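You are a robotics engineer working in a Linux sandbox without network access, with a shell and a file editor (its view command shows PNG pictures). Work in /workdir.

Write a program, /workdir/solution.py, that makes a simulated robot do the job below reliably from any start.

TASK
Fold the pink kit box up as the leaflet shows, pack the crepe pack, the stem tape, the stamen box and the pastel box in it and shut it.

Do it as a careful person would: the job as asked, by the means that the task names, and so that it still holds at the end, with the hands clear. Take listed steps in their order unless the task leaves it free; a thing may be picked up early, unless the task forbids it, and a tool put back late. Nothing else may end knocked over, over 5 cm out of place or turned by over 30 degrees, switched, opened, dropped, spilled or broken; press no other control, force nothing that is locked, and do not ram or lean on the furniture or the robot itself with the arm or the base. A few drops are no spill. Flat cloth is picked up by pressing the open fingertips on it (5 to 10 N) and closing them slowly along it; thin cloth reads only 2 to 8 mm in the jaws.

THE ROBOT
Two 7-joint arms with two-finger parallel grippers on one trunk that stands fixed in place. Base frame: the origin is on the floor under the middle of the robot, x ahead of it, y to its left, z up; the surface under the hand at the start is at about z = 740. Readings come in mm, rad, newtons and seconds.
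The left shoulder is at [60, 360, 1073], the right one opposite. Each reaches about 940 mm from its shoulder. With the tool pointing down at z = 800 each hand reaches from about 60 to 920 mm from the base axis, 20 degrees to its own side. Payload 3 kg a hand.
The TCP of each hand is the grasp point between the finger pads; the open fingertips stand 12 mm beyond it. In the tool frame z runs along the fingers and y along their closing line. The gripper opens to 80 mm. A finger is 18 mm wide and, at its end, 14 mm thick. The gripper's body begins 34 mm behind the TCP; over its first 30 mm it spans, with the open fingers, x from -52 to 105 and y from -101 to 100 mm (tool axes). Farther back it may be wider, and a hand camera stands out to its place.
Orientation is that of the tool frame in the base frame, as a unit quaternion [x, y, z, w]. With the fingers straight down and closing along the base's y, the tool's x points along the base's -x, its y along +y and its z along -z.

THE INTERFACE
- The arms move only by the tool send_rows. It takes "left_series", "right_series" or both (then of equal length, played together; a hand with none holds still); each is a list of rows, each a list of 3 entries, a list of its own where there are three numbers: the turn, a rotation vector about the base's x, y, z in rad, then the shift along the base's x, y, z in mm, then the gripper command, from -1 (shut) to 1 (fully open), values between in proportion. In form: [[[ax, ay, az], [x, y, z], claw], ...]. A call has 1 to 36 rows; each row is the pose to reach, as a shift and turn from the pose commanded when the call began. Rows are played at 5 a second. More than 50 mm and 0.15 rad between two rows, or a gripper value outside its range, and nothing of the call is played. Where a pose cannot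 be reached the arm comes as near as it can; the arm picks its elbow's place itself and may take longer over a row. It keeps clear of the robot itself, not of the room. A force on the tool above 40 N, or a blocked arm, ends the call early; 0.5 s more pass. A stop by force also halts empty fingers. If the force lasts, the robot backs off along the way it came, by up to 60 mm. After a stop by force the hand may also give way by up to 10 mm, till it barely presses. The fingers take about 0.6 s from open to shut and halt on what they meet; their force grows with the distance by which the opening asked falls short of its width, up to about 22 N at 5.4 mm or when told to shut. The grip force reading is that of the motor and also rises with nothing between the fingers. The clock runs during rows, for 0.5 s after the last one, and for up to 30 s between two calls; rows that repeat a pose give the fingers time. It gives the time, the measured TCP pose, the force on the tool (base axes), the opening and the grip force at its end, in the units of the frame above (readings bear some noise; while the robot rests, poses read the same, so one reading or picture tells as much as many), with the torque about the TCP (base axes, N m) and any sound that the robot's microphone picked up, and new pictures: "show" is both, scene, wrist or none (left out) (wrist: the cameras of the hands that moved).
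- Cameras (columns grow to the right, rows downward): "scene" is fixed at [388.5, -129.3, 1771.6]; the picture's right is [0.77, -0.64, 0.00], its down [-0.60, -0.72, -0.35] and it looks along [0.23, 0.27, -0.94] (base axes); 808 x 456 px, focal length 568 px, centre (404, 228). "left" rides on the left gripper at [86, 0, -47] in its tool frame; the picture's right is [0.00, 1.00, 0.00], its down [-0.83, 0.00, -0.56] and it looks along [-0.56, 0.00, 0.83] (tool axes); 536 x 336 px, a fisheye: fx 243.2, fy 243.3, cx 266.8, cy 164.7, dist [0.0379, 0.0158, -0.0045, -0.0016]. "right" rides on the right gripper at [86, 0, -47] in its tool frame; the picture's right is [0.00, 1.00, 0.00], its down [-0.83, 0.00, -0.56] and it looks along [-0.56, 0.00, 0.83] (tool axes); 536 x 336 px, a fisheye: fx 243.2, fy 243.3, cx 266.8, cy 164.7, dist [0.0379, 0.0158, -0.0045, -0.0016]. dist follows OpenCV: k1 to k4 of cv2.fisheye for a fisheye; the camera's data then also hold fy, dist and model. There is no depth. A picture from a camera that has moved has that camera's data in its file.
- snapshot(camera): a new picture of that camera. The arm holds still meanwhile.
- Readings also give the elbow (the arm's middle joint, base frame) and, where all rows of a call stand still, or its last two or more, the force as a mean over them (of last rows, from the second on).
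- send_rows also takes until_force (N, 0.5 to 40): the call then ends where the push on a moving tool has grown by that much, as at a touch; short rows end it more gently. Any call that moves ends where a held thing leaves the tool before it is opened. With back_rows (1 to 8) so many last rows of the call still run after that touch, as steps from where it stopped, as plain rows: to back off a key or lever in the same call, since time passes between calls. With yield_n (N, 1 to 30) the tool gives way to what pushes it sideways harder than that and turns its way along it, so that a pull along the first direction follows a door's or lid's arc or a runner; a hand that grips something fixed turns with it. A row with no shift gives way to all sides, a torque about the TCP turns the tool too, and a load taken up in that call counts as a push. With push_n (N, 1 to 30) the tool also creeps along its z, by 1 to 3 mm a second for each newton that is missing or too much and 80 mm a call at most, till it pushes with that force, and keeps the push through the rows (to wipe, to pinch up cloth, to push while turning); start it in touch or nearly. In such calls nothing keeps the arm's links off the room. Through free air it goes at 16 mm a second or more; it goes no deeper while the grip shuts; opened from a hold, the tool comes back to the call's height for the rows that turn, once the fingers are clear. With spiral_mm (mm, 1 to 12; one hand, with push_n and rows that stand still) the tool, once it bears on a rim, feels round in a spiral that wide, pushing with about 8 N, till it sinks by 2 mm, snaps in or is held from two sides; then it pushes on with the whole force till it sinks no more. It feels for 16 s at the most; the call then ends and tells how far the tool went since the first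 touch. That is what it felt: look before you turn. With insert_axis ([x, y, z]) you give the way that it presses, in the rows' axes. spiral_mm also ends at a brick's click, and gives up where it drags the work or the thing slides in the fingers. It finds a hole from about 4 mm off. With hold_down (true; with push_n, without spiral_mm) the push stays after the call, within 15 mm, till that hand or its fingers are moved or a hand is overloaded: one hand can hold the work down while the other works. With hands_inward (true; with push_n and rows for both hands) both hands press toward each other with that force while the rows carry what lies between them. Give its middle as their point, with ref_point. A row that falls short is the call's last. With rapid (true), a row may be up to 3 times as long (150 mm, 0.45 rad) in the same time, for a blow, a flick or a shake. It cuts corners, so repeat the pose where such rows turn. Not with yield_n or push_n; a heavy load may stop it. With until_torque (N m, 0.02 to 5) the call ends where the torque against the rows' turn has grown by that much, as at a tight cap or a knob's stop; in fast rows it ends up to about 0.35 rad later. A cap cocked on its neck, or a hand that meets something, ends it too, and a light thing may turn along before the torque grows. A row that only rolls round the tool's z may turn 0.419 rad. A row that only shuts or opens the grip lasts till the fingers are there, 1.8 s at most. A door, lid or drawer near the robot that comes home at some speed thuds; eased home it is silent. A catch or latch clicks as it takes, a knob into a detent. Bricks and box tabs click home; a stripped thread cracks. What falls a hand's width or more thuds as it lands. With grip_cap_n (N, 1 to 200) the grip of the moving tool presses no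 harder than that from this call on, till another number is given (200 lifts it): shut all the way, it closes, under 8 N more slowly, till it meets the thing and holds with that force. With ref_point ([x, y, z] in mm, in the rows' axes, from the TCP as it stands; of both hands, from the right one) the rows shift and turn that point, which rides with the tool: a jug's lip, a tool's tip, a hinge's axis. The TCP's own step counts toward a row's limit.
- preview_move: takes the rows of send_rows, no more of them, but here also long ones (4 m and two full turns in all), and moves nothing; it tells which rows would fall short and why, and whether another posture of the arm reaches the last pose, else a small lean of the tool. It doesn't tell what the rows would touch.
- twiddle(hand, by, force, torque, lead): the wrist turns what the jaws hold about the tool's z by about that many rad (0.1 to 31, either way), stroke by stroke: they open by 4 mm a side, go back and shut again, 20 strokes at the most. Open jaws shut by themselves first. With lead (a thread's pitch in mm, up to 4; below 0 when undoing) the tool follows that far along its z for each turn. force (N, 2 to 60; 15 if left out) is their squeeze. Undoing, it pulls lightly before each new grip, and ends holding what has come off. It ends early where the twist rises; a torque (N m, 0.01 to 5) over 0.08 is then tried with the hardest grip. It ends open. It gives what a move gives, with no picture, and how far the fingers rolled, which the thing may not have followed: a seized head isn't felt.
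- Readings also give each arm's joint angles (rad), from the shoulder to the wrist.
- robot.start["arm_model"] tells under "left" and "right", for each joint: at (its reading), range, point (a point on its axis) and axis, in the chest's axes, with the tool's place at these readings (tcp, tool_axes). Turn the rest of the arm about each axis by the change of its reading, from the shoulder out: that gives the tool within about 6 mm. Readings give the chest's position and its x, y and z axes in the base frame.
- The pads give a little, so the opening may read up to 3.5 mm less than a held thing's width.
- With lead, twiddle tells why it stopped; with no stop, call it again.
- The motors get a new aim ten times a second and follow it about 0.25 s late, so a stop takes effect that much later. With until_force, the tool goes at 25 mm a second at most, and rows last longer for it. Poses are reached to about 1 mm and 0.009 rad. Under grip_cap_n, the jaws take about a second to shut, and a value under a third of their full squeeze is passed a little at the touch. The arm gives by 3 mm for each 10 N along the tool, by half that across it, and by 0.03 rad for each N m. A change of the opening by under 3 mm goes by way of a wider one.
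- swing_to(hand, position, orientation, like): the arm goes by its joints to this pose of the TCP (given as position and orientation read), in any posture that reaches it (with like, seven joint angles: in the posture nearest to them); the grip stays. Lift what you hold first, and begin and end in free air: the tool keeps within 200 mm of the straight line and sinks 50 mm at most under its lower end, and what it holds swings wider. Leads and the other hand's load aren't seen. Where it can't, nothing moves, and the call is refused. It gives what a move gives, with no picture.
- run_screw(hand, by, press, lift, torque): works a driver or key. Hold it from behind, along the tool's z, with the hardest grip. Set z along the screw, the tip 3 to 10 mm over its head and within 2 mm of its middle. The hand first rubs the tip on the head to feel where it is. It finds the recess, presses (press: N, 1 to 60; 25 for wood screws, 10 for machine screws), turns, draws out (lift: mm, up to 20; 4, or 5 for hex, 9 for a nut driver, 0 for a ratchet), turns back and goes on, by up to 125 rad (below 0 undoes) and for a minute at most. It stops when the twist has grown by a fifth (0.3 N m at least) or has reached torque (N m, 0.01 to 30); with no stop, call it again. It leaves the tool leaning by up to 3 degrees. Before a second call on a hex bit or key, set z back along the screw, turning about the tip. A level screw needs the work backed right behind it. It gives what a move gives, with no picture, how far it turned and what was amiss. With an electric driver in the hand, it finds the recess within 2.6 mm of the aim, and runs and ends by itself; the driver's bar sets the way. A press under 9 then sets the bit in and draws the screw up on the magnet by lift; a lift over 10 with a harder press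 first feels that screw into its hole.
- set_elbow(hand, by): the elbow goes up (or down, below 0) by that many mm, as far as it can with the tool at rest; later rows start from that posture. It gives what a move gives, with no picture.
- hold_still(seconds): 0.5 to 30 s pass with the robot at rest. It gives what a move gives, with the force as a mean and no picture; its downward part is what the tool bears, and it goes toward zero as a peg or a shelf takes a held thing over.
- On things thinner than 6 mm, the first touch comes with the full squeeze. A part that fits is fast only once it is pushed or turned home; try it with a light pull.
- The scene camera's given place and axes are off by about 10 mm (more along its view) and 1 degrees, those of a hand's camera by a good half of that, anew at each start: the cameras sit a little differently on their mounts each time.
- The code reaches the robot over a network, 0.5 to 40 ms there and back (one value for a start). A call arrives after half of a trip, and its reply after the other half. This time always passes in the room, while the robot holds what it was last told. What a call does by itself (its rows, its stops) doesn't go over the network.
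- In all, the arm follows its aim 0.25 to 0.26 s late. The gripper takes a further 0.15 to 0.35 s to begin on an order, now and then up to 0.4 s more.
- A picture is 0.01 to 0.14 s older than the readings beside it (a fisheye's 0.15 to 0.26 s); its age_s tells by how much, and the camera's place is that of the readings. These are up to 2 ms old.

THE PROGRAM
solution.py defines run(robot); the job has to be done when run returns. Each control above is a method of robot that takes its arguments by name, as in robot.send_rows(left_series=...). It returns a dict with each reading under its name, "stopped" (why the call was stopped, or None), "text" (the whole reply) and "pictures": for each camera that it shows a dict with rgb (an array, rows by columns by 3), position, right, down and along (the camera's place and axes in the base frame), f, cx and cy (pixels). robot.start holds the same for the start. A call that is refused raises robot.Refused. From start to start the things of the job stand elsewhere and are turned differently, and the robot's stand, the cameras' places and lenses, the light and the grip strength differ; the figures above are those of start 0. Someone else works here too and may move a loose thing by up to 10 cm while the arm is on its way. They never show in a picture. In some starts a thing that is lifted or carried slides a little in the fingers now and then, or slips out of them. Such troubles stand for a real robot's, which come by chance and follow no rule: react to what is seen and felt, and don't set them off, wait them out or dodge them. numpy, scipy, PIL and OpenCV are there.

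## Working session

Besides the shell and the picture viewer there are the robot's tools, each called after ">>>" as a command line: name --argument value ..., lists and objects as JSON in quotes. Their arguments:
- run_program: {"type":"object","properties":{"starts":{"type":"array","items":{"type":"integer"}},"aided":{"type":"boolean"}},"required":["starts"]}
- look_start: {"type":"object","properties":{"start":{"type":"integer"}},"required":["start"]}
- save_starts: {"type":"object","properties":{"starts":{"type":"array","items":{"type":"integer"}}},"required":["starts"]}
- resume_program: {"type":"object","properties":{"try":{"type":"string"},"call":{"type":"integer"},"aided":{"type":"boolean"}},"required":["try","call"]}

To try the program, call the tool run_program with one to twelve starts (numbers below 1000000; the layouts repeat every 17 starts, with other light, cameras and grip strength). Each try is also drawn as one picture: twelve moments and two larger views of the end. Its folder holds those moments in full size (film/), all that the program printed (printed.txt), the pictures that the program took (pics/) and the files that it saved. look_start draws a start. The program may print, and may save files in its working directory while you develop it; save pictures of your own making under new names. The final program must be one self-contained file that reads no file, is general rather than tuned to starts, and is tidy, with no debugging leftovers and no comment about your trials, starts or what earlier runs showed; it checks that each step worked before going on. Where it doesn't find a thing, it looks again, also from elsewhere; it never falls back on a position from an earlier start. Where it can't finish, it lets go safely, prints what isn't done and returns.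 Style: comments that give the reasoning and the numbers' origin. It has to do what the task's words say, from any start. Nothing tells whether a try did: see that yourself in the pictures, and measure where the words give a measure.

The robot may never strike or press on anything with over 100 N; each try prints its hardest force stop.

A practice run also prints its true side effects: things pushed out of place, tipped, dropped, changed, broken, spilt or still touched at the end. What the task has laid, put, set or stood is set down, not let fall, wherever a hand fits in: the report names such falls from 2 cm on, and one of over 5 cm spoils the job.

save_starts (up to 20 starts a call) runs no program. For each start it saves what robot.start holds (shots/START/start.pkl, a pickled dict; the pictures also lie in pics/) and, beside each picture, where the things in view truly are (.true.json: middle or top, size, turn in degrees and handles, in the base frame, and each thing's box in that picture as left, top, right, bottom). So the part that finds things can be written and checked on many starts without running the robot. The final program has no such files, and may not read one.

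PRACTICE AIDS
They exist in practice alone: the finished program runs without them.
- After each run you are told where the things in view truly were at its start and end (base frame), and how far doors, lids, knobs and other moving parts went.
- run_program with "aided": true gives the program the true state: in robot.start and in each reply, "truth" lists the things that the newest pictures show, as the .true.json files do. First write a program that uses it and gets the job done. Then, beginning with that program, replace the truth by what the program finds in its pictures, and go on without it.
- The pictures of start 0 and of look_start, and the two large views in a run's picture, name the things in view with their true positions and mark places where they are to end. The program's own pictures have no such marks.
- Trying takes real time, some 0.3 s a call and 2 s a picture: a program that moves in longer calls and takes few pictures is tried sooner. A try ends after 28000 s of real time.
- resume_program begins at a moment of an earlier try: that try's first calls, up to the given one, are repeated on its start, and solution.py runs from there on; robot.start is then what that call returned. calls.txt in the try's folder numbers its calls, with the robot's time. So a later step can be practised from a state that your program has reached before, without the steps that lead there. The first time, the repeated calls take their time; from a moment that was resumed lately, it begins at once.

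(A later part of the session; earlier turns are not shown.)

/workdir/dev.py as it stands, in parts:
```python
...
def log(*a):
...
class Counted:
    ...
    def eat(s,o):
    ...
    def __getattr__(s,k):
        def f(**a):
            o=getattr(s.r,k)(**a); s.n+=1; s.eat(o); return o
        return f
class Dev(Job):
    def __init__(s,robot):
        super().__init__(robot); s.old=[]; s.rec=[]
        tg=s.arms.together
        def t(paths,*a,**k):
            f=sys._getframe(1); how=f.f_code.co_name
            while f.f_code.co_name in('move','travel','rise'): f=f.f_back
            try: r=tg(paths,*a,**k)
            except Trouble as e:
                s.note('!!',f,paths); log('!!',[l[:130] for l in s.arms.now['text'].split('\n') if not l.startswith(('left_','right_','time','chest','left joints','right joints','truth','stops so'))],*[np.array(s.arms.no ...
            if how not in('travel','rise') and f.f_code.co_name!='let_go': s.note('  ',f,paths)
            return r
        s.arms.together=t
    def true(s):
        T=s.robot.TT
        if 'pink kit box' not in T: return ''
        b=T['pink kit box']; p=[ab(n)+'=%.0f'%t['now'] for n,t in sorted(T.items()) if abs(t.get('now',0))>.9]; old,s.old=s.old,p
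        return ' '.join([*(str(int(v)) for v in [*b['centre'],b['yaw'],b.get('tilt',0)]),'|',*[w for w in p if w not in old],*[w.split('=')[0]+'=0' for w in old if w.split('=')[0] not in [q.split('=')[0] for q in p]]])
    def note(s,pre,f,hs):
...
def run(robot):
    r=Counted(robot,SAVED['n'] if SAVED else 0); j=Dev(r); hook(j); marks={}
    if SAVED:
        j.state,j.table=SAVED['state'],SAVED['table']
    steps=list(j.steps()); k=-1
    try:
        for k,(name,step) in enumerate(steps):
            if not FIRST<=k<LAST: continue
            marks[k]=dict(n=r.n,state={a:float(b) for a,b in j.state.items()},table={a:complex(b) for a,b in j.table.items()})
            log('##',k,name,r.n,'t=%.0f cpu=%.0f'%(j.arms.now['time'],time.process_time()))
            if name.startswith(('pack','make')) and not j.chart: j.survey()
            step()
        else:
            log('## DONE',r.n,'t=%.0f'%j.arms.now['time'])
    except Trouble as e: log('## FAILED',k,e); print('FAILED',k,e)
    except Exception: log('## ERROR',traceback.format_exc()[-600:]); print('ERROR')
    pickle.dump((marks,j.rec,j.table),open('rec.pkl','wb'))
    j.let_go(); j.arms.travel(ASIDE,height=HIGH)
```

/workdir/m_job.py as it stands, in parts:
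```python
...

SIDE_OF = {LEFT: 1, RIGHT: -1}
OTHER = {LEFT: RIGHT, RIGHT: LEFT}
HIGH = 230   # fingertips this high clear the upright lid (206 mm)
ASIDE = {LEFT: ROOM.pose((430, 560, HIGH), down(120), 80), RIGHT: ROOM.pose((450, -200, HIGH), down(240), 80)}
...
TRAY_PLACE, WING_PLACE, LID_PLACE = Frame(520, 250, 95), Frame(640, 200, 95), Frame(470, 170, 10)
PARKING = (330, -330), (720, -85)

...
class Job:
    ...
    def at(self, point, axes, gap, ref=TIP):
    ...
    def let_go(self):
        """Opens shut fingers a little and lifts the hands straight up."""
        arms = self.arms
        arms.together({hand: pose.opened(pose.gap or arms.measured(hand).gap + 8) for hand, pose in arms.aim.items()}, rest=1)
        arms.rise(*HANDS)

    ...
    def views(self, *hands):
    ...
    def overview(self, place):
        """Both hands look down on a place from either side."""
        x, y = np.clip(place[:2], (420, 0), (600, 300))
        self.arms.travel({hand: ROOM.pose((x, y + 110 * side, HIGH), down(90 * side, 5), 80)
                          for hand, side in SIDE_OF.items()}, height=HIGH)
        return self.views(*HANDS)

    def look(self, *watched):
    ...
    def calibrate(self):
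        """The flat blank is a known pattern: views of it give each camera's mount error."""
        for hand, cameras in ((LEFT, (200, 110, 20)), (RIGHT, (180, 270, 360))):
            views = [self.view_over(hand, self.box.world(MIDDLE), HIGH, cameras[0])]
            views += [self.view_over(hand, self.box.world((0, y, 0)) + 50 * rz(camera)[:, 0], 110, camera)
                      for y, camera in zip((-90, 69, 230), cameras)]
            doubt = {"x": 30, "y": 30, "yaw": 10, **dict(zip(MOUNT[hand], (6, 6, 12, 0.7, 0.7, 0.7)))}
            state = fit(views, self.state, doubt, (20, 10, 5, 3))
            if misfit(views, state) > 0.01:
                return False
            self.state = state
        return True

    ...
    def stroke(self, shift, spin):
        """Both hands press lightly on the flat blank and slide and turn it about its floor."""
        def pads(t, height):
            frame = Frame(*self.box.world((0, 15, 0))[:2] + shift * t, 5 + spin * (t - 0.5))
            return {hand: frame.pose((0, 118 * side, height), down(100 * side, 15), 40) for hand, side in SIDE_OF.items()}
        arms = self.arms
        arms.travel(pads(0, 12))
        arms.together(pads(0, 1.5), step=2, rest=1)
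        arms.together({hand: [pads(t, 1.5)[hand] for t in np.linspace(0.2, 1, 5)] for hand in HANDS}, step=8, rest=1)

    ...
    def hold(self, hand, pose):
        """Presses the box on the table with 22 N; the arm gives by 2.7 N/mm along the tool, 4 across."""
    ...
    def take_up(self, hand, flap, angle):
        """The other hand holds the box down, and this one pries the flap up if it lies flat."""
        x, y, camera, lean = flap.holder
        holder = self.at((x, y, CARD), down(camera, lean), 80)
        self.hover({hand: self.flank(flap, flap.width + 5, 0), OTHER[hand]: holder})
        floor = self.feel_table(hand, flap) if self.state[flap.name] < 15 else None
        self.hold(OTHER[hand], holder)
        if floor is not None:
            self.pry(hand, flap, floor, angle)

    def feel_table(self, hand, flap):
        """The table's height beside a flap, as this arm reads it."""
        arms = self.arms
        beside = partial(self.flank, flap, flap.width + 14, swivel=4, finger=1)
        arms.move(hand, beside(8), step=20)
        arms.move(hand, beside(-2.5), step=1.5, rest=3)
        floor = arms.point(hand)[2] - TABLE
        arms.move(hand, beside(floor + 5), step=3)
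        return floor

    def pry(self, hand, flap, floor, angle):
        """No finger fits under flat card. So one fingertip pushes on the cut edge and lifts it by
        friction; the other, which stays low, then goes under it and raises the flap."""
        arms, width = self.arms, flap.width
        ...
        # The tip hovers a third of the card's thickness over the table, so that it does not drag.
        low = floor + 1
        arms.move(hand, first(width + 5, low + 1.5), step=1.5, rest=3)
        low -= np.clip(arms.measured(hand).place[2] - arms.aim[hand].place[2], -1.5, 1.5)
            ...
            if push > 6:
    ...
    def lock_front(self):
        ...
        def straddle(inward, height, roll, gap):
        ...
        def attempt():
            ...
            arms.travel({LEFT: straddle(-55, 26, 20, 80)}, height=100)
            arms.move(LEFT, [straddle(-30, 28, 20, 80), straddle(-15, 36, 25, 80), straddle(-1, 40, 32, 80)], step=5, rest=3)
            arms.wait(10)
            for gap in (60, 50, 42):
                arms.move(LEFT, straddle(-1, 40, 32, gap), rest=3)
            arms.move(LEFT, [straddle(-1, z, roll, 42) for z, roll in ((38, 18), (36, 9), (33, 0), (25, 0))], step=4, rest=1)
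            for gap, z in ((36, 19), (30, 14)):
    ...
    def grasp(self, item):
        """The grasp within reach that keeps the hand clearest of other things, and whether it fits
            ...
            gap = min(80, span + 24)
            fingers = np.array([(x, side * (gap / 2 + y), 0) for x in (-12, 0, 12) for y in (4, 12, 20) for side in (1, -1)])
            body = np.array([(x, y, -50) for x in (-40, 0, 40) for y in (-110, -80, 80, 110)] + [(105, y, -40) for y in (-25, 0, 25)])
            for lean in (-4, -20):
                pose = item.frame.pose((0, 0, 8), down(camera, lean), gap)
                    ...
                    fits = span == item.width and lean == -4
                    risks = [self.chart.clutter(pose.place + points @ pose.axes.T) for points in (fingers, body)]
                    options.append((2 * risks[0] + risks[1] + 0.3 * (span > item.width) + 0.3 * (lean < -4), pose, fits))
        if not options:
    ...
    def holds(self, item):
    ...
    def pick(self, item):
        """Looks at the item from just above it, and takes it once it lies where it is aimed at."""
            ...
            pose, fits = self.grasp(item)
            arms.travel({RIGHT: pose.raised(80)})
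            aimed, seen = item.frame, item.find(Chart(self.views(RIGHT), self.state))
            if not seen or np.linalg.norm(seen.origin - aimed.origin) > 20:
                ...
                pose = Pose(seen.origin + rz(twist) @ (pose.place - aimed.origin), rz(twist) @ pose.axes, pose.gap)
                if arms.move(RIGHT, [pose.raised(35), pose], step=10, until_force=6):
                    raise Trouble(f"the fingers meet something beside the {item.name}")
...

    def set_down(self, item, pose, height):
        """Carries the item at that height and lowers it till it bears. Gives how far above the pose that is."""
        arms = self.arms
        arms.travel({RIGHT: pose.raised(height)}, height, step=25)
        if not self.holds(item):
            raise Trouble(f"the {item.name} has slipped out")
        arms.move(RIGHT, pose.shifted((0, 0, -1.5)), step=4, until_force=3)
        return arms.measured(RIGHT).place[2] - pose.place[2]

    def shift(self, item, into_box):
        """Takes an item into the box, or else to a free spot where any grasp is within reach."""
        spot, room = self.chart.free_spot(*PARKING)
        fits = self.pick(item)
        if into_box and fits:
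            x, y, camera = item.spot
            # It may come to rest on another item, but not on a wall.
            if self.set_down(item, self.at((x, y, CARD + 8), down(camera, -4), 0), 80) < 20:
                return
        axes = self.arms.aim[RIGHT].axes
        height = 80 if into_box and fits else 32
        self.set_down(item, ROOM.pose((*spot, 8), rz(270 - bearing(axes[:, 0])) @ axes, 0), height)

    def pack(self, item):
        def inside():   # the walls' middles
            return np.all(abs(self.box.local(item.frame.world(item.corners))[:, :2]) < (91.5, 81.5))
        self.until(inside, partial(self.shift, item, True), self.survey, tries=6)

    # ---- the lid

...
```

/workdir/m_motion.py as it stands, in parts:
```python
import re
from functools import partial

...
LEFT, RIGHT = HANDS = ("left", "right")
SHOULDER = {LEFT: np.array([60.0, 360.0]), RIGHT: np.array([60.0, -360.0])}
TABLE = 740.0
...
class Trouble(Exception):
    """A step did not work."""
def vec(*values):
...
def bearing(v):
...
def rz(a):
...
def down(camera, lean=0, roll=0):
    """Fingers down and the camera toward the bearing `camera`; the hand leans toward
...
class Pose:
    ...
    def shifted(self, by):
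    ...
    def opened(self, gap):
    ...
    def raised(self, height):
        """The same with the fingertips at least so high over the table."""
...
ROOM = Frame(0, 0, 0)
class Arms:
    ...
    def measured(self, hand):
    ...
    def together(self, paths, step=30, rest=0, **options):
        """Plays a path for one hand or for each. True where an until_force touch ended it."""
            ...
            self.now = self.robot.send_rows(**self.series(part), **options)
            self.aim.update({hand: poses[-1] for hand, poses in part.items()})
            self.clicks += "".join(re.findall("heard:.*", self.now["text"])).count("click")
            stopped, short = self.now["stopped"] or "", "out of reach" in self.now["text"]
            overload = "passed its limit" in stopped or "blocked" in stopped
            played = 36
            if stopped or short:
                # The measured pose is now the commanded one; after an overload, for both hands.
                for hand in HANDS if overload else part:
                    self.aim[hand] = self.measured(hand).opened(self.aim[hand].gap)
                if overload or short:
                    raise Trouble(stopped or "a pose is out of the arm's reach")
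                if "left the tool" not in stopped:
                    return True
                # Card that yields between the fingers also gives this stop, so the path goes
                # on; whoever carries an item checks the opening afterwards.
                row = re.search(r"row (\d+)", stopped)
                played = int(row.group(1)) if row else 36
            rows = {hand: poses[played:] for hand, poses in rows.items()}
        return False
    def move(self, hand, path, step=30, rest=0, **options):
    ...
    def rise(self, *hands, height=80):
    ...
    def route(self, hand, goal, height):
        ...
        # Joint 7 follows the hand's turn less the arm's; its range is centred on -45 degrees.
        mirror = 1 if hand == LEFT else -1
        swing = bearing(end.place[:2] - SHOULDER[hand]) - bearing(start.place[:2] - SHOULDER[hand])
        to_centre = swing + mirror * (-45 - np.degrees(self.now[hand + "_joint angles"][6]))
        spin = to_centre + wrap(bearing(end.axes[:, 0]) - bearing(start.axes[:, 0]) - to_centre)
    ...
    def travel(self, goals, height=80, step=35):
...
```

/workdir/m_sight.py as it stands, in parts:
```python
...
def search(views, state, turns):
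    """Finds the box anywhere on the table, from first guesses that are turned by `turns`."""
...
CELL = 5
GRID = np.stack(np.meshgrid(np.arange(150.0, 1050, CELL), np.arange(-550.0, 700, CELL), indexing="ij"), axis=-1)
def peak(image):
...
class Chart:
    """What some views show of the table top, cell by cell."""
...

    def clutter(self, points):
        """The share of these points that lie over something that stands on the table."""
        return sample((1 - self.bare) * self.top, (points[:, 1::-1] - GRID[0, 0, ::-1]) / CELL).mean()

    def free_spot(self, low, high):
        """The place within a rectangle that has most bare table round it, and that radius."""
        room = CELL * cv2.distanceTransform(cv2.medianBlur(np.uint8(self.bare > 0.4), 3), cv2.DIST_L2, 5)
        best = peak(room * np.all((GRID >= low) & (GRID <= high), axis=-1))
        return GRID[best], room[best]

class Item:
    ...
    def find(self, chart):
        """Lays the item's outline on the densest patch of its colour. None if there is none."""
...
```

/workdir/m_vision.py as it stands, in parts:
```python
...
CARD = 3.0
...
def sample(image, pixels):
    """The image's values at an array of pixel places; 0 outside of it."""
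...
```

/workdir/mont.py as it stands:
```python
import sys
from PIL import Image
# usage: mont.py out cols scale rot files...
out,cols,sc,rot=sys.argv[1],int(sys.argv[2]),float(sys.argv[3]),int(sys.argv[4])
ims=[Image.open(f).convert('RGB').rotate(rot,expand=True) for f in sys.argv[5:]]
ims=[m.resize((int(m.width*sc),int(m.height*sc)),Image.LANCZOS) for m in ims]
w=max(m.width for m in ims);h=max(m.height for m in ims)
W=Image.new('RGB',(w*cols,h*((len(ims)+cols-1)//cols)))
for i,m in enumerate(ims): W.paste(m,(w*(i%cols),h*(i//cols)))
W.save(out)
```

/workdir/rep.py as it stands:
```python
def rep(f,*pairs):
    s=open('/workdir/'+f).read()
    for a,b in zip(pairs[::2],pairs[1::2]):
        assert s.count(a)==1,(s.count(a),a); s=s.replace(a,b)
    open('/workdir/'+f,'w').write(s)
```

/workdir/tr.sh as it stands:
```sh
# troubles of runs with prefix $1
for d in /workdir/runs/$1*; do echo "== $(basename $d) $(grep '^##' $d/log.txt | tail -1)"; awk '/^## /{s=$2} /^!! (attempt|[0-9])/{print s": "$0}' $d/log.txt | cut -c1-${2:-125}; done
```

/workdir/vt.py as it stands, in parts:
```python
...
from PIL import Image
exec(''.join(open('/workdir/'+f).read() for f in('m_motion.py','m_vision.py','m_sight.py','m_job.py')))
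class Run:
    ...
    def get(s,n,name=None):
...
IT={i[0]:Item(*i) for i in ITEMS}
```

View /workdir/v/a.png

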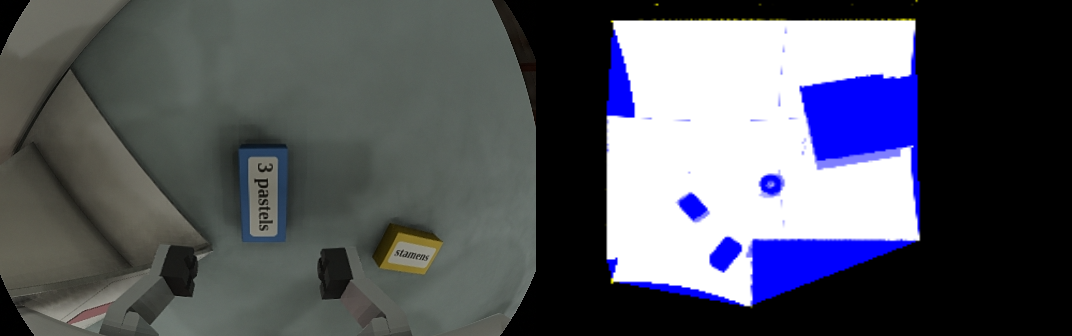

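```bash
cd /workdir; grep -c "held t" runs/04*/log.txt; grep -h "held t" runs/041_start1/log.txt | cut -c1-200; python - <<'E'
from rep import rep
s=open('m_motion.py').read()
a=s.index('            self.aim.update({hand: poses[-1]'); b=s.index('        return False\n')
s=s[:a]+'''            self.aim.update({hand: poses[-1] for hand, poses in part.items()})
            self.clicks += "".join(re.findall("heard:.*", self.now["text"])).count("click")
            stopped, wanted, played = self.now["stopped"], self.aim, 36
            if stopped or "out of reach" in self.now["text"]:
                # The measured pose is now the commanded one; after a stop, for both hands.
                self.aim = {hand: self.measured(hand).opened(pose.gap) if stopped or hand in part else pose
                            for hand, pose in wanted.items()}
                if not stopped or "passed its limit" in stopped or "blocked" in stopped:
                    raise Trouble("an arm has met something" if stopped else "a pose is out of the arm's reach")
                if "left the tool" not in stopped:
                    return True
                # Card that yields between the fingers also gives this stop, so both hands go
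                # on; whoever carries an item checks the opening afterwards.
                row, count = re.search(r"row (\\d+)", stopped), max(map(len, rows.values()))
                played = int(row.group(1) if row else min(36, count)) - 1
                rows = {hand: rows.get(hand, [wanted[hand]] * count) for hand in HANDS}
            rows = {hand: poses[played:] for hand, poses in rows.items()}
'''+s[b:]
s+='''
    def straighten(self):
        """Elbows that have swung out of each other's way go back up, with the hands in place."""
        for hand, pose in self.aim.items():
            azimuth = np.radians(bearing(pose.place[:2] - SHOULDER[hand]))
            like = [-SIDE_OF[hand] * float(azimuth), 0.2, 0, 2, 0, 1, self.now[hand + "_joint angles"][6]]
            with suppress(self.robot.Refused):
                self.now = self.robot.swing_to(hand=hand, position=pose.place.tolist(), like=like,
                                               orientation=Rotation.from_matrix(pose.axes).as_quat().tolist())
'''
open('m_motion.py','w').write(s)
rep('m_motion.py',"from functools","from contextlib import suppress\nfrom functools","SHOULDER = {","SIDE_OF, OTHER = {LEFT: 1, RIGHT: -1}, {LEFT: RIGHT, RIGHT: LEFT}\nSHOULDER = {",
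"        mirror = 1 if hand == LEFT else -1\n","","swing + mirror *","swing + SIDE_OF[hand] *")
rep('m_sight.py','''    def clutter(self, points):
        """The share of these points that lie over something that stands on the table."""
        return sample((1 - self.bare) * self.top, (points[:, 1::-1] - GRID[0, 0, ::-1]) / CELL).mean()
''','''    def room(self, points, size):
        """How far the points keep from things on the table that are `size` wide or more; below 0 within one."""
        things = cv2.morphologyEx(np.uint8(self.bare < 0.4) * self.top, cv2.MORPH_OPEN, np.ones((size // CELL,) * 2))
        room = cv2.distanceTransform(1 - things, cv2.DIST_L2, 5) - cv2.distanceTransform(things, cv2.DIST_L2, 5)
        return CELL * sample(room, (points[:, 1::-1] - GRID[0, 0, ::-1]) / CELL).min()
''')
s=open('m_job.py').read()
a=s.index('    def feel_table'); b=s.index('    def pry('); s=s[:a]+s[b:]
a=s.index('    def set_down'); b=s.index('    def pack(')
s=s[:a]+'''    def set_down(self, item, pose, height):
        """Carries the item at that height and lowers it till it bears. It may come to rest
        on another item, but not on a wall."""
        arms = self.arms
        arms.travel({RIGHT: pose.raised(height)}, height, step=25)
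        if not self.holds(item):
            raise Trouble(f"the {item.name} has slipped out")
        arms.move(RIGHT, pose.shifted((0, 0, -1.5)), step=4, until_force=3)
        if arms.measured(RIGHT).place[2] > pose.place[2] + 20:
            raise Trouble(f"the {item.name} does not go down")

    def shift(self, item, into_box):
        """Takes an item into the box, or else to a free spot where any grasp is within reach."""
        fits = self.pick(item)
        axes = self.arms.aim[RIGHT].axes
        parked = ROOM.pose((*self.chart.free_spot(*PARKING), 8), rz(270 - bearing(axes[:, 0])) @ axes, 0)
        x, y, camera = item.spot
        try:
            if into_box and fits:
                self.set_down(item, self.at((x, y, CARD + 8), down(camera, -4), 0), 80)
            else:
                self.set_down(item, parked, 35)
        except Trouble:
            if self.holds(item):
                self.set_down(item, parked, 80)
            raise

'''+s[b:]
open('m_job.py','w').write(s)
rep('m_sight.py',"round it, and that radius.","round it.",'''        best = peak(room * np.all((GRID >= low) & (GRID <= high), axis=-1))
        return GRID[best], room[best]''','''        return GRID[peak(room * np.all((GRID >= low) & (GRID <= high), axis=-1))]''')
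rep('m_job.py','''SIDE_OF = {LEFT: 1, RIGHT: -1}
OTHER = {LEFT: RIGHT, RIGHT: LEFT}
''','','''        floor = self.feel_table(hand, flap) if self.state[flap.name] < 15 else None
        self.hold(OTHER[hand], holder)
        if floor is not None:
            self.pry(hand, flap, floor, angle)''','''        self.hold(OTHER[hand], holder)
        if self.state[flap.name] < 15:
            self.pry(hand, flap, angle)''',"def pry(self, hand, flap, floor, angle)","def pry(self, hand, flap, angle)",
"flap.width + 5, 0), OTHER","flap.width + 12, 0), OTHER",
'''        low = floor + 1
''','''        low = 1.3
        arms.move(hand, first(width + 12, 9), step=20)
''',
'''height=HIGH)
        return self.views(*HANDS)''','''height=HIGH)
        self.arms.straighten()
        return self.views(*HANDS)''',
"for hand in HANDS}, step=8, rest=1)","for hand in HANDS}, step=4, rest=1)",
"straddle(-15, 36, 25, 80), straddle(-1, 40, 32, 80)","straddle(-15, 37, 28, 80), straddle(-1, 42, 42, 80)",
"straddle(-1, 40, 32, gap)","straddle(-1, 42, 42, gap)","((38, 18), (36, 9), (33, 0), (25, 0))","((40, 28), (38, 18), (36, 9), (33, 0), (25, 0))",
'''        arms.together({hand: pose.opened(pose.gap or arms.measured(hand).gap + 8) for hand, pose in arms.aim.items()}, rest=1)
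        arms.rise(*HANDS)''','''        with suppress(Trouble):   # a hand that is wedged comes free by this
            arms.together({hand: pose.opened(pose.gap or arms.measured(hand).gap + 8) for hand, pose in arms.aim.items()}, rest=1)
        with suppress(Trouble):
            arms.rise(*HANDS)''',
'''for y in (4, 12, 20) for side''','''for y in (4, 18) for side''',
'''            body = np.array([(x, y, -50) for x in (-40, 0, 40) for y in (-110, -80, 80, 110)] + [(105, y, -40) for y in (-25, 0, 25)])
            for lean in (-4, -20):''','''            for lean in (-4, -20, 12):''',
'''                    risks = [self.chart.clutter(pose.place + points @ pose.axes.T) for points in (fingers, body)]
                    options.append((2 * risks[0] + risks[1] + 0.3 * (span > item.width) + 0.3 * (lean < -4), pose, fits))''',
'''                    # The fingers should keep 6 mm from anything, the hand 25 mm from large things.
                    lack = sum(max(0, margin - self.chart.room(pose.place + points @ pose.axes.T, size))
                               for points, size, margin in ((fingers, 15, 6), (HAND_OUTLINE, 75, 25)))
                    options.append((lack + 8 * (span > item.width) + 8 * (lean != -4), pose, fits))''',
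'''PARKING = ''','''HAND_OUTLINE = np.array([(x, y, -50) for x in (-30, 30) for y in range(-100, 101, 25)]
                        + [(x, y, -45) for x in (-52, 70, 105) for y in (-25, 25)])   # tool axes
PARKING = ''',
"arms.travel({RIGHT: pose.raised(80)})\n            aimed","arms.travel({RIGHT: pose.shifted(-75 * pose.axes[:, 2])}, height=HIGH)\n            aimed",
"[pose.raised(35), pose]","[pose.shifted(-30 * pose.axes[:, 2]), pose]")
rep('dev.py',"'t=%.0f cpu=%.0f'%(j.arms.now['time'],time.process_time()))","'t=%.0f'%j.arms.now['time'])",
"        s.arms.together=t\n","""        s.arms.together=t
        sg=s.arms.straighten
        def straighten():
            a=s.arms; J=lambda:[vec(*a.now[h+'_joint angles'])[[0,1,2,6]] for h in HANDS]+[a.measured(h).place-a.aim[h].place for h in HANDS]; b=J(); t=a.now['time']; sg(); log('J',s.robot.n,*b,'>',*J(),a.now['time']-t)
        s.arms.straighten=straighten
""")
E
python mk.py; python -c "
from vt import *
R=Run('041_start10')
vs,s0,nm,pl,T=R.get(430); j=Job.__new__(Job); j.chart=Chart(vs,s0)
for n,i in IT.items():
    i.frame=i.find(j.chart); p,f=j.grasp(i); print(n,p.place,bearing(p.axes[:,0]),p.axes[2,0],p.gap,f)
"
```

```text
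runs/040_start2/log.txt:0
runs/041_start0/log.txt:1
runs/041_start1/log.txt:0
runs/041_start10/log.txt:0
runs/041_start6/log.txt:1
crepe pack [474.36044581 214.52168016 759.27631145] 12.000000000000002 0.3420201433256687 66 False
pastel box [ 817.15851089 -116.01844909  759.73777121] -126.00000000000003 -0.20791169081775934 80 False
stamen box [ 700.40053154 -184.47320994  759.9707686 ] -141.0 0.0697564737441253 60 True
stem tape [640.27506946  -5.16853884 759.9707686 ] 29.999999999999996 0.0697564737441253 72 True
```

```bash
cd /workdir; grep -E "hold:753 R|STOP|stopped|reach" runs/041_start1/log.txt | cut -c1-150; python mont.py v/a.png 3 0.6 0 $(ls runs/041_start1/film/*.png | tail -5 | head -3)
```

```text
   44 set_down:949 R [-263.2,217.8,9.5] F [-0.3,0.3,1.6] g41.1 512 208 741 108 0 | stopped in row 7 (right hand): the force on the to
   117 hold:753 R [-58.0,1.8,12.8] F [-0.3,-0.4,-0.2] g79.7 520 242 742 95 0 | 
   228 hold:753 R [0.4,116.6,12.8] F [-0.8,1.2,-0.8] g80.0 520 241 742 95 0 | 
   253 hold:753 R [-0.7,116.0,13.9] F [0.0,1.2,-0.4] g80.0 518 241 742 95 0 | 
   314 hold:753 R [-52.4,221.3,24.5] F [0.6,-0.4,-0.2] g80.0 641 201 741 95 0 | 
   329 hold:753 R [-53.6,220.3,22.8] F [0.0,0.0,0.4] g80.0 641 200 741 95 0 | 
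   344 hold:753 R [-53.5,221.9,24.6] F [0.1,-0.0,0.6] g80.0 641 201 742 95 0 | 
   359 hold:753 R [-51.9,222.4,20.7] F [0.2,-0.0,-0.9] g80.0 641 200 742 95 0 | 
!! 372 feel_table:786 L [155.2,227.2,0.2] F [-0.3,1.5,-0.3] g36.6 641 200 742 95 0 | stopped in row 9 (left hand): the force on the too
!! ['stopped in row 9 (left hand): the force on the tool passed its limit at 40 N (the readings are from after the stop); the commanded'] [-0.9,0.5,0.
!! attempt: 372 stopped in row 9 (left hand): the force on the tool passed its limit a
!! 383 feel_table:786 L [155.8,225.4,0.3] F [0.0,0.2,-0.4] g36.5 641 200 742 95 0 | stopped in row 8 (left hand): the force on the too
!! ['stopped in row 8 (left hand): the force on the tool passed its limit at 40 N (the readings are from after the stop); the commanded'] [-0.8,0.4,0.
!! attempt: 383 stopped in row 8 (left hand): the force on the tool passed its limit a
## FAILED 11 stopped in row 8 (left hand): the force on the tool passed its limit at 40 N (the readings are from after the stop); the commanded pose i
```

View /workdir/v/a.png

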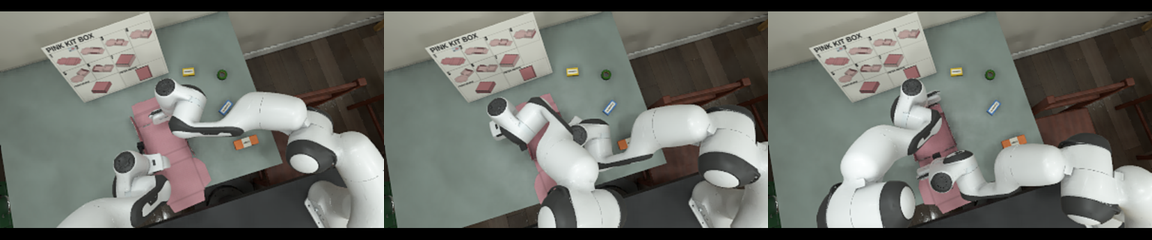

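```bash
cd /workdir; python - <<'E'
from rep import rep
rep('dev.py',"s.n+=1; s.eat(o); return o","s.n+=1; s.eat(o)\n            if 'left the tool' in (o.get('stopped') or ''): log('!!',s.n,o['stopped'][:70])\n            return o",
"l[:130] for l in","l[45:230] for l in")
E
python mk.py
```

```text
(no output)
```

>>> run_program --starts '[0,1,10,11]' --aided true

```text
start 0: the program crashed; ended at 724 s after 341 calls; force stops 0; side effects: none; picture: runs/042_start0/film.png
truly, at the start (base frame, mm): pink kit box middle [522.0, 206.0, 741.0], turned 34.0 degrees; crepe pack middle [540.0, -92.0, 748.0], turned -94.0 degrees; pink kit box inside top [521.0, 208.0, 743.0], turned 34.0 degrees; stem tape middle [672.0, -89.0, 748.0], turned 32.0 degrees; stamen box middle [692.0, -177.0, 748.0], turned 21.0 degrees; pastel box middle [855.0, -106.0, 748.0], turned -90.0 degrees; pink kit box back wall middle [461.0, 295.0, 741.0], turned to -0.0 degrees (shut 90.0, open 0.0); pink kit box right side middle [619.0, 272.0, 741.0], turned to 0.0 degrees (shut 90.0, open 0.0); pink kit box front wall middle [582.0, 118.0, 741.0], turned to -0.0 degrees (shut 90.0, open 0.0); pink kit box right back ear middle [559.0, 360.0, 741.0], turned to 0.0 degrees (shut 90.0, open 0.0); pink kit box left side middle [424.0, 141.0, 741.0], turned to 0.0 degrees (shut 90.0, open 0.0); pink kit box wall top middle [598.0, 94.0, 741.0], turned to -0.0 degrees (shut 90.0, open 0.0); pink kit box right front ear middle [679.0, 183.0, 741.0], turned to -0.0 degrees (shut 90.0, open 0.0); pink kit box left back ear middle [365.0, 229.0, 741.0], turned to 0.0 degrees (shut 90.0, open 0.0); pink kit box inner wall middle [614.0, 70.0, 741.0], turned to -0.0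 degrees (shut 90.0, open 0.0); pink kit box left front ear middle [485.0, 52.0, 741.0], turned to -0.0 degrees (shut 90.0, open 0.0)
truly, at the end (base frame, mm): pink kit box middle [498.0, 299.0, 742.0], turned 104.0 degrees; crepe pack middle [540.0, -92.0, 748.0], turned -94.0 degrees; pink kit box inside top [496.0, 298.0, 743.0], turned 104.0 degrees; stem tape middle [672.0, -89.0, 748.0], turned 32.0 degrees; stamen box middle [692.0, -177.0, 748.0], turned 21.0 degrees; pastel box middle [855.0, -106.0, 748.0], turned -90.0 degrees; pink kit box wall top middle [574.0, 317.0, 793.0], turned to 81.8 degrees (shut 90.0, open 0.0); pink kit box inner wall middle [571.0, 316.0, 768.0], turned to 97.3 degrees (shut 90.0, open 0.0); pink kit box front wall middle [577.0, 318.0, 767.0], turned to 89.5 degrees (shut 90.0, open 0.0); pink kit box left front ear middle [589.0, 256.0, 768.0], turned to 89.6 degrees (shut 90.0, open 0.0); pink kit box right front ear middle [559.0, 378.0, 768.0], turned to 89.6 degrees (shut 90.0, open 0.0); pink kit box right back ear middle [405.0, 341.0, 768.0], turned to 86.5 degrees (shut 90.0, open 0.0); pink kit box left back ear middle [435.0, 218.0, 768.0], turned to 85.6 degrees (shut 90.0, open 0.0); pink kit box back wall middle [394.0, 273.0, 742.0], turned to -0.0 degrees (shut 90.0, open 0.0); pink kit box left side middle [520.0, 209.0, 767.0], turned to 88.9 degrees (shut 90.0, open 0.0); pink kit box right side middle [476.0, 388.0, 767.0], turned to 88.9 degrees (shut 90.0, open 0.0)
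truly, parts that move: pink kit box back wall turns from 90 (shut) to 0 (open) degrees: -0 at the start, -3.5 to 13.3 on the way, -0 at the end; pink kit box right side turns from 90 (shut) to 0 (open) degrees: 0 at the start, -0.1 to 144.8 on the way, 88.9 at the end; pink kit box front wall turns from 90 (shut) to 0 (open) degrees: -0 at the start, -0 to 90.5 on the way, 89.5 at the end; pink kit box right back ear turns from 90 (shut) to 0 (open) degrees: 0 at the start, -24 to 147.2 on the way, 86.5 at the end; pink kit box left side turns from 90 (shut) to 0 (open) degrees: 0 at the start, 0 to 143.2 on the way, 88.9 at the end; pink kit box wall top turns from 90 (shut) to 0 (open) degrees: -0 at the start, -0 to 149.2 on the way, 81.8 at the end; pink kit box right front ear turns from 90 (shut) to 0 (open) degrees: -0 at the start, -24 to 148 on the way, 89.6 at the end; pink kit box left back ear turns from 90 (shut) to 0 (open) degrees: 0 at the start, -19.6 to 145.7 on the way, 85.6 at the end
FAILED 9 an arm has met something
Traceback (most recent call last):
  File "solution.py", line 1148, in run
    j.let_go(); j.arms.travel(ASIDE,height=HIGH)
                ~~~~~~~~~~~~~^^^^^^^^^^^^^^^^^^^
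  File "solution.py", line 190, in travel
    self.together({hand: self.route(hand, goal, height) for hand, goal in goals.items()}, step, rest=1)
    ~~~~~~~~~~~~~^^^^^^^^^^^^^^^^^^^^^^^^^^^^^^^^^^^^^^^^^^^^^^^^^^^^^^^^^^^^^^^^^^^^^^^^^^^^^^^^^^^^^^
  File "solution.py", line 1085, in t
    try: r=tg(paths,*a,**k)
           ~~^^^^^^^^^^^^^^
  File "solution.py", line 160, in together
    raise Trouble("an arm has met something" if stopped else "a pose is out of the arm's reach")
<run_path>.Trouble: an arm has met something

start 1: the program ran to its end; ended at 1180 s after 551 calls; force stops 0; side effects: none; picture: runs/042_start1/film.png
truly, at the start (base frame, mm): pink kit box middle [512.0, 208.0, 741.0], turned 108.0 degrees; crepe pack middle [611.0, 34.0, 748.0], turned 13.0 degrees; pink kit box inside top [510.0, 208.0, 743.0], turned 108.0 degrees; stem tape middle [722.0, -107.0, 748.0], turned 178.0 degrees; stamen box middle [781.0, 42.0, 748.0], turned 78.0 degrees; pastel box middle [565.0, -74.0, 748.0], turned 124.0 degrees; pink kit box right side middle [476.0, 320.0, 741.0], turned to 0.0 degrees (shut 90.0, open 0.0); pink kit box right front ear middle [578.0, 353.0, 741.0], turned to -0.0 degrees (shut 90.0, open 0.0); pink kit box right back ear middle [374.0, 286.0, 741.0], turned to 0.0 degrees (shut 90.0, open 0.0); pink kit box front wall middle [614.0, 241.0, 741.0], turned to -0.0 degrees (shut 90.0, open 0.0); pink kit box back wall middle [410.0, 175.0, 741.0], turned to -0.0 degrees (shut 90.0, open 0.0); pink kit box wall top middle [642.0, 250.0, 741.0], turned to -0.0 degrees (shut 90.0, open 0.0); pink kit box inner wall middle [669.0, 259.0, 741.0], turned to -0.0 degrees (shut 90.0, open 0.0); pink kit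 box left side middle [548.0, 97.0, 741.0], turned to -0.0 degrees (shut 90.0, open 0.0); pink kit box left back ear middle [447.0, 64.0, 741.0], turned to 0.0 degrees (shut 90.0, open 0.0); pink kit box right lid wing middle [277.0, 244.0, 741.0], turned to 0.0 degrees (shut 90.0, open 0.0)
truly, at the end (base frame, mm): pink kit box middle [473.0, 162.0, 742.0], turned 11.0 degrees; pink kit box inside top [472.0, 164.0, 743.0], turned 11.0 degrees; pink kit box wall top middle [488.0, 85.0, 792.0], turned to 95.0 degrees (shut 90.0, open 0.0); pink kit box front wall middle [489.0, 82.0, 767.0], turned to 89.5 degrees (shut 90.0, open 0.0); pink kit box inner wall middle [487.0, 89.0, 767.0], turned to 84.2 degrees (shut 90.0, open 0.0); pink kit box back wall middle [457.0, 242.0, 767.0], turned to 90.3 degrees (shut 90.0, open 0.0); pink kit box left side middle [383.0, 145.0, 767.0], turned to 89.8 degrees (shut 90.0, open 0.0); pink kit box lid middle [472.0, 167.0, 789.0], turned to 92.1 degrees (shut 90.0, open 0.0); pink kit box right side middle [563.0, 180.0, 767.0], turned to 89.8 degrees (shut 90.0, open 0.0)
truly, parts that move: pink kit box right side turns from 90 (shut) to 0 (open) degrees: 0 at the start, -0.1 to 145.1 on the way, 89.8 at the end; pink kit box right front ear turns from 90 (shut) to 0 (open) degrees: -0 at the start, -25 to 147.1 on the way, 89.6 at the end; pink kit box right back ear turns from 90 (shut) to 0 (open) degrees: 0 at the start, -25 to 147.5 on the way, 89.8 at the end; pink kit box front wall turns from 90 (shut) to 0 (open) degrees: -0 at the start, -0 to 90.6 on the way, 89.5 at the end; pink kit box back wall turns from 90 (shut) to 0 (open) degrees: -0 at the start, -1.1 to 90.5 on the way, 90.3 at the end; pink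 kit box wall top turns from 90 (shut) to 0 (open) degrees: -0 at the start, -0 to 150.4 on the way, 95 at the end; pink kit box inner wall turns from 90 (shut) to 0 (open) degrees: -0 at the start, -0 to 110.7 on the way, 84.2 at the end; pink kit box left side turns from 90 (shut) to 0 (open) degrees: -0 at the start, -0 to 143.6 on the way, 89.8 at the end

start 10: the program ran to its end; ended at 1313 s after 603 calls; force stops 1, the hardest at 40 N; side effects: none; picture: runs/042_start10/film.png
truly, at the start (base frame, mm): pink kit box middle [544.0, 242.0, 741.0], turned 15.0 degrees; crepe pack middle [454.0, -173.0, 748.0], turned 82.0 degrees; pink kit box inside top [543.0, 244.0, 743.0], turned 15.0 degrees; stem tape middle [639.0, -7.0, 748.0], turned 92.0 degrees; stamen box middle [697.0, -186.0, 748.0], turned -143.0 degrees; pastel box middle [818.0, -116.0, 748.0], turned 144.0 degrees; pink kit box left back ear middle [403.0, 316.0, 741.0], turned to 0.0 degrees (shut 90.0, open 0.0); pink kit box left side middle [430.0, 212.0, 741.0], turned to 0.0 degrees (shut 90.0, open 0.0); pink kit box back wall middle [516.0, 346.0, 741.0], turned to -0.0 degrees (shut 90.0, open 0.0); pink kit box left lid wing middle [386.0, 420.0, 741.0], turned to 0.0 degrees (shut 90.0, open 0.0); pink kit box left front ear middle [458.0, 108.0, 741.0], turned to -0.0 degrees (shut 90.0, open 0.0); pink kit box lid middle [490.0, 444.0, 741.0], turned to 0.0 degrees (shut 90.0, open 0.0); pink kit box front wall middle [571.0, 138.0, 741.0], turned to -0.0 degrees (shut 90.0, open 0.0); pink kit box right back ear middle [630.0, 375.0, 741.0], turned to 0.0 degrees (shut 90.0, open 0.0); pink kit box right side middle [657.0, 272.0, 741.0],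 turned to 0.0 degrees (shut 90.0, open 0.0); pink kit box wall top middle [578.0, 110.0, 741.0], turned to -0.0 degrees (shut 90.0, open 0.0)
truly, at the end (base frame, mm): pink kit box wall top middle [487.0, 90.0, 792.0], turned to 94.5 degrees (shut 90.0, open 0.0); pink kit box front wall middle [488.0, 86.0, 767.0], turned to 89.5 degrees (shut 90.0, open 0.0); pink kit box inner wall middle [487.0, 93.0, 767.0], turned to 84.7 degrees (shut 90.0, open 0.0); pink kit box back wall middle [457.0, 247.0, 767.0], turned to 90.3 degrees (shut 90.0, open 0.0); pink kit box left side middle [382.0, 149.0, 767.0], turned to 89.7 degrees (shut 90.0, open 0.0); pink kit box left lid wing middle [387.0, 153.0, 769.0], turned to 92.7 degrees (shut 90.0, open 0.0); pink kit box lid middle [471.0, 171.0, 789.0], turned to 92.2 degrees (shut 90.0, open 0.0); pink kit box right lid wing middle [558.0, 186.0, 769.0], turned to 87.9 degrees (shut 90.0, open 0.0)
truly, parts that move: pink kit box left back ear turns from 90 (shut) to 0 (open) degrees: 0 at the start, -19.8 to 146 on the way, 89.8 at the end; pink kit box left side turns from 90 (shut) to 0 (open) degrees: 0 at the start, -0.1 to 143.2 on the way, 89.7 at the end; pink kit box back wall turns from 90 (shut) to 0 (open) degrees: -0 at the start, -1.4 to 90.5 on the way, 90.3 at the end; pink kit box left lid wing turns from 90 (shut) to 0 (open) degrees: 0 at the start, 0 to 155.2 on the way, 92.7 at the end; pink kit box left front ear turns from 90 (shut) to 0 (open) degrees: -0 at the start, -19.8 to 147.8 on the way, 89.6 at the end; pink kit box lid turns from 90 (shut) to 0 (open) degrees: 0 at the start, -0.6 to 92.2 on the way, 92.2 at the end; pink kit box front wall turns from 90 (shut) to 0 (open) degrees: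 -0 at the start, -0 to 90.5 on the way, 89.5 at the end; pink kit box right back ear turns from 90 (shut) to 0 (open) degrees: 0 at the start, -25.4 to 145.9 on the way, 89.8 at the end

start 11: the program ran to its end; ended at 1237 s after 577 calls; force stops 0; side effects: none; picture: runs/042_start11/film.png
truly, at the start (base frame, mm): pink kit box middle [562.0, 185.0, 741.0], turned 70.0 degrees; crepe pack middle [660.0, -62.0, 748.0], turned -17.0 degrees; pink kit box inside top [560.0, 185.0, 743.0], turned 70.0 degrees; stem tape middle [834.0, -37.0, 748.0], turned -63.0 degrees; stamen box middle [780.0, -143.0, 748.0], turned 155.0 degrees; pastel box middle [584.0, -219.0, 748.0], turned -167.0 degrees; pink kit box back wall middle [461.0, 222.0, 741.0], turned to -0.0 degrees (shut 90.0, open 0.0); pink kit box left back ear middle [421.0, 113.0, 741.0], turned to 0.0 degrees (shut 90.0, open 0.0); pink kit box left side middle [521.0, 75.0, 741.0], turned to 0.0 degrees (shut 90.0, open 0.0); pink kit box lid middle [366.0, 258.0, 741.0], turned to 0.0 degrees (shut 90.0, open 0.0); pink kit box right back ear middle [503.0, 332.0, 741.0], turned to 0.0 degrees (shut 90.0, open 0.0); pink kit box right side middle [603.0, 295.0, 741.0], turned to 0.0 degrees (shut 90.0, open 0.0); pink kit box left lid wing middle [325.0, 159.0, 741.0], turned to 0.0 degrees (shut 90.0, open 0.0); pink kit box front wall middle [662.0, 147.0, 741.0], turned to -0.0 degrees (shut 90.0, open 0.0); pink kit box left front ear middle [621.0, 38.0, 741.0], turned to -0.0 degrees (shut 90.0, open 0.0); pink kit box wall top middle [689.0, 137.0, 741.0], turned to -0.0 degrees (shut 90.0, open 0.0)
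truly, at the end (base frame, mm): pink kit box wall top middle [483.0, 87.0, 792.0], turned to 95.0 degrees (shut 90.0, open 0.0); pink kit box front wall middle [483.0, 83.0, 767.0], turned to 89.5 degrees (shut 90.0, open 0.0); pink kit box inner wall middle [482.0, 91.0, 767.0], turned to 84.2 degrees (shut 90.0, open 0.0); pink kit box back wall middle [456.0, 244.0, 767.0], turned to 90.4 degrees (shut 90.0, open 0.0); pink kit box left side middle [379.0, 149.0, 767.0], turned to 89.8 degrees (shut 90.0, open 0.0); pink kit box lid middle [469.0, 169.0, 789.0], turned to 92.0 degrees (shut 90.0, open 0.0); pink kit box left lid wing middle [385.0, 152.0, 769.0], turned to 93.7 degrees (shut 90.0, open 0.0); pink kit box right side middle [560.0, 179.0, 767.0], turned to 89.8 degrees (shut 90.0, open 0.0)
truly, parts that move: pink kit box back wall turns from 90 (shut) to 0 (open) degrees: -0 at the start, -1 to 90.5 on the way, 90.4 at the end; pink kit box left back ear turns from 90 (shut) to 0 (open) degrees: 0 at the start, -23.4 to 146.7 on the way, 90 at the end; pink kit box left side turns from 90 (shut) to 0 (open) degrees: 0 at the start, 0 to 144.5 on the way, 89.8 at the end; pink kit box lid turns from 90 (shut) to 0 (open) degrees: 0 at the start, -0.3 to 92 on the way, 92 at the end; pink kit box right back ear turns from 90 (shut) to 0 (open) degrees: 0 at the start, -22.1 to 146.9 on the way, 90 at the end; pink kit box right side turns from 90 (shut) to 0 (open) degrees: 0 at the start, 0 to 144.1 on the way, 89.8 at the end; pink kit box left lid wing turns from 90 (shut) to 0 (open) degrees: 0 at the start, 0 to 156.7 on the way, 93.7 at the end; pink kit box front wall turns from 90 (shut) to 0 (open) degrees: -0 at the start, -0 to 90.5 on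 the way, 89.5 at the end
```

```bash
cd /workdir; sh tr.sh 042 | grep -v 'attempt.*has met'
```

```text
== 042_start0 ## FAILED 9 an arm has met something
9: !! 277 stopped in row 4 (left hand): the held thing left the tool; the comman
9: !! 338 overview:651 L [1.8,-78.3,213.5] F [0.5,0.4,-0.9] g44.8 R [4.0,119.1,213.8] F [1.0,1.0,-0.2] g80.1 498 299 742 104 
FAILED: !! 341 run:1148 L [0.8,-77.7,223.0] F [0.9,-0.1,-0.3] g80.0 R [1.8,117.2,222.4] F [-0.8,0.3,-0.9] g80.1 498 299 742 1
== 042_start1 ## DONE 548 t=1174
18: !! attempt: 480 the stem tape is not where it was seen
== 042_start10 ## DONE 600 t=1308
1: !! 70 stroke:745 L [93.5,111.4,5.8] F [0.2,0.2,0.6] g39.8 R [-52.8,-75.5,5.5] F [0.7,0.3,2.6] g39.6 529 260 741 57 0 | sto
9: !! 290 stopped in row 19 (left hand): the held thing left the tool; the comma
11: !! attempt: 374 the right wing does not come up
== 042_start11 ## DONE 574 t=1231
2: !! attempt: 116 the right side does not come up
3: !! attempt: 162 the left side does not come up
9: !! 311 stopped in row 5 (left hand): the held thing left the tool; the comman
12: !! 380 pry:816 R [-130.1,225.5,23.5] F [-11.8,1.5,2.9] g36.0 640 201 742 95 0 | lw=37 
12: !! attempt: 380 a pose is out of the arm's reach
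```

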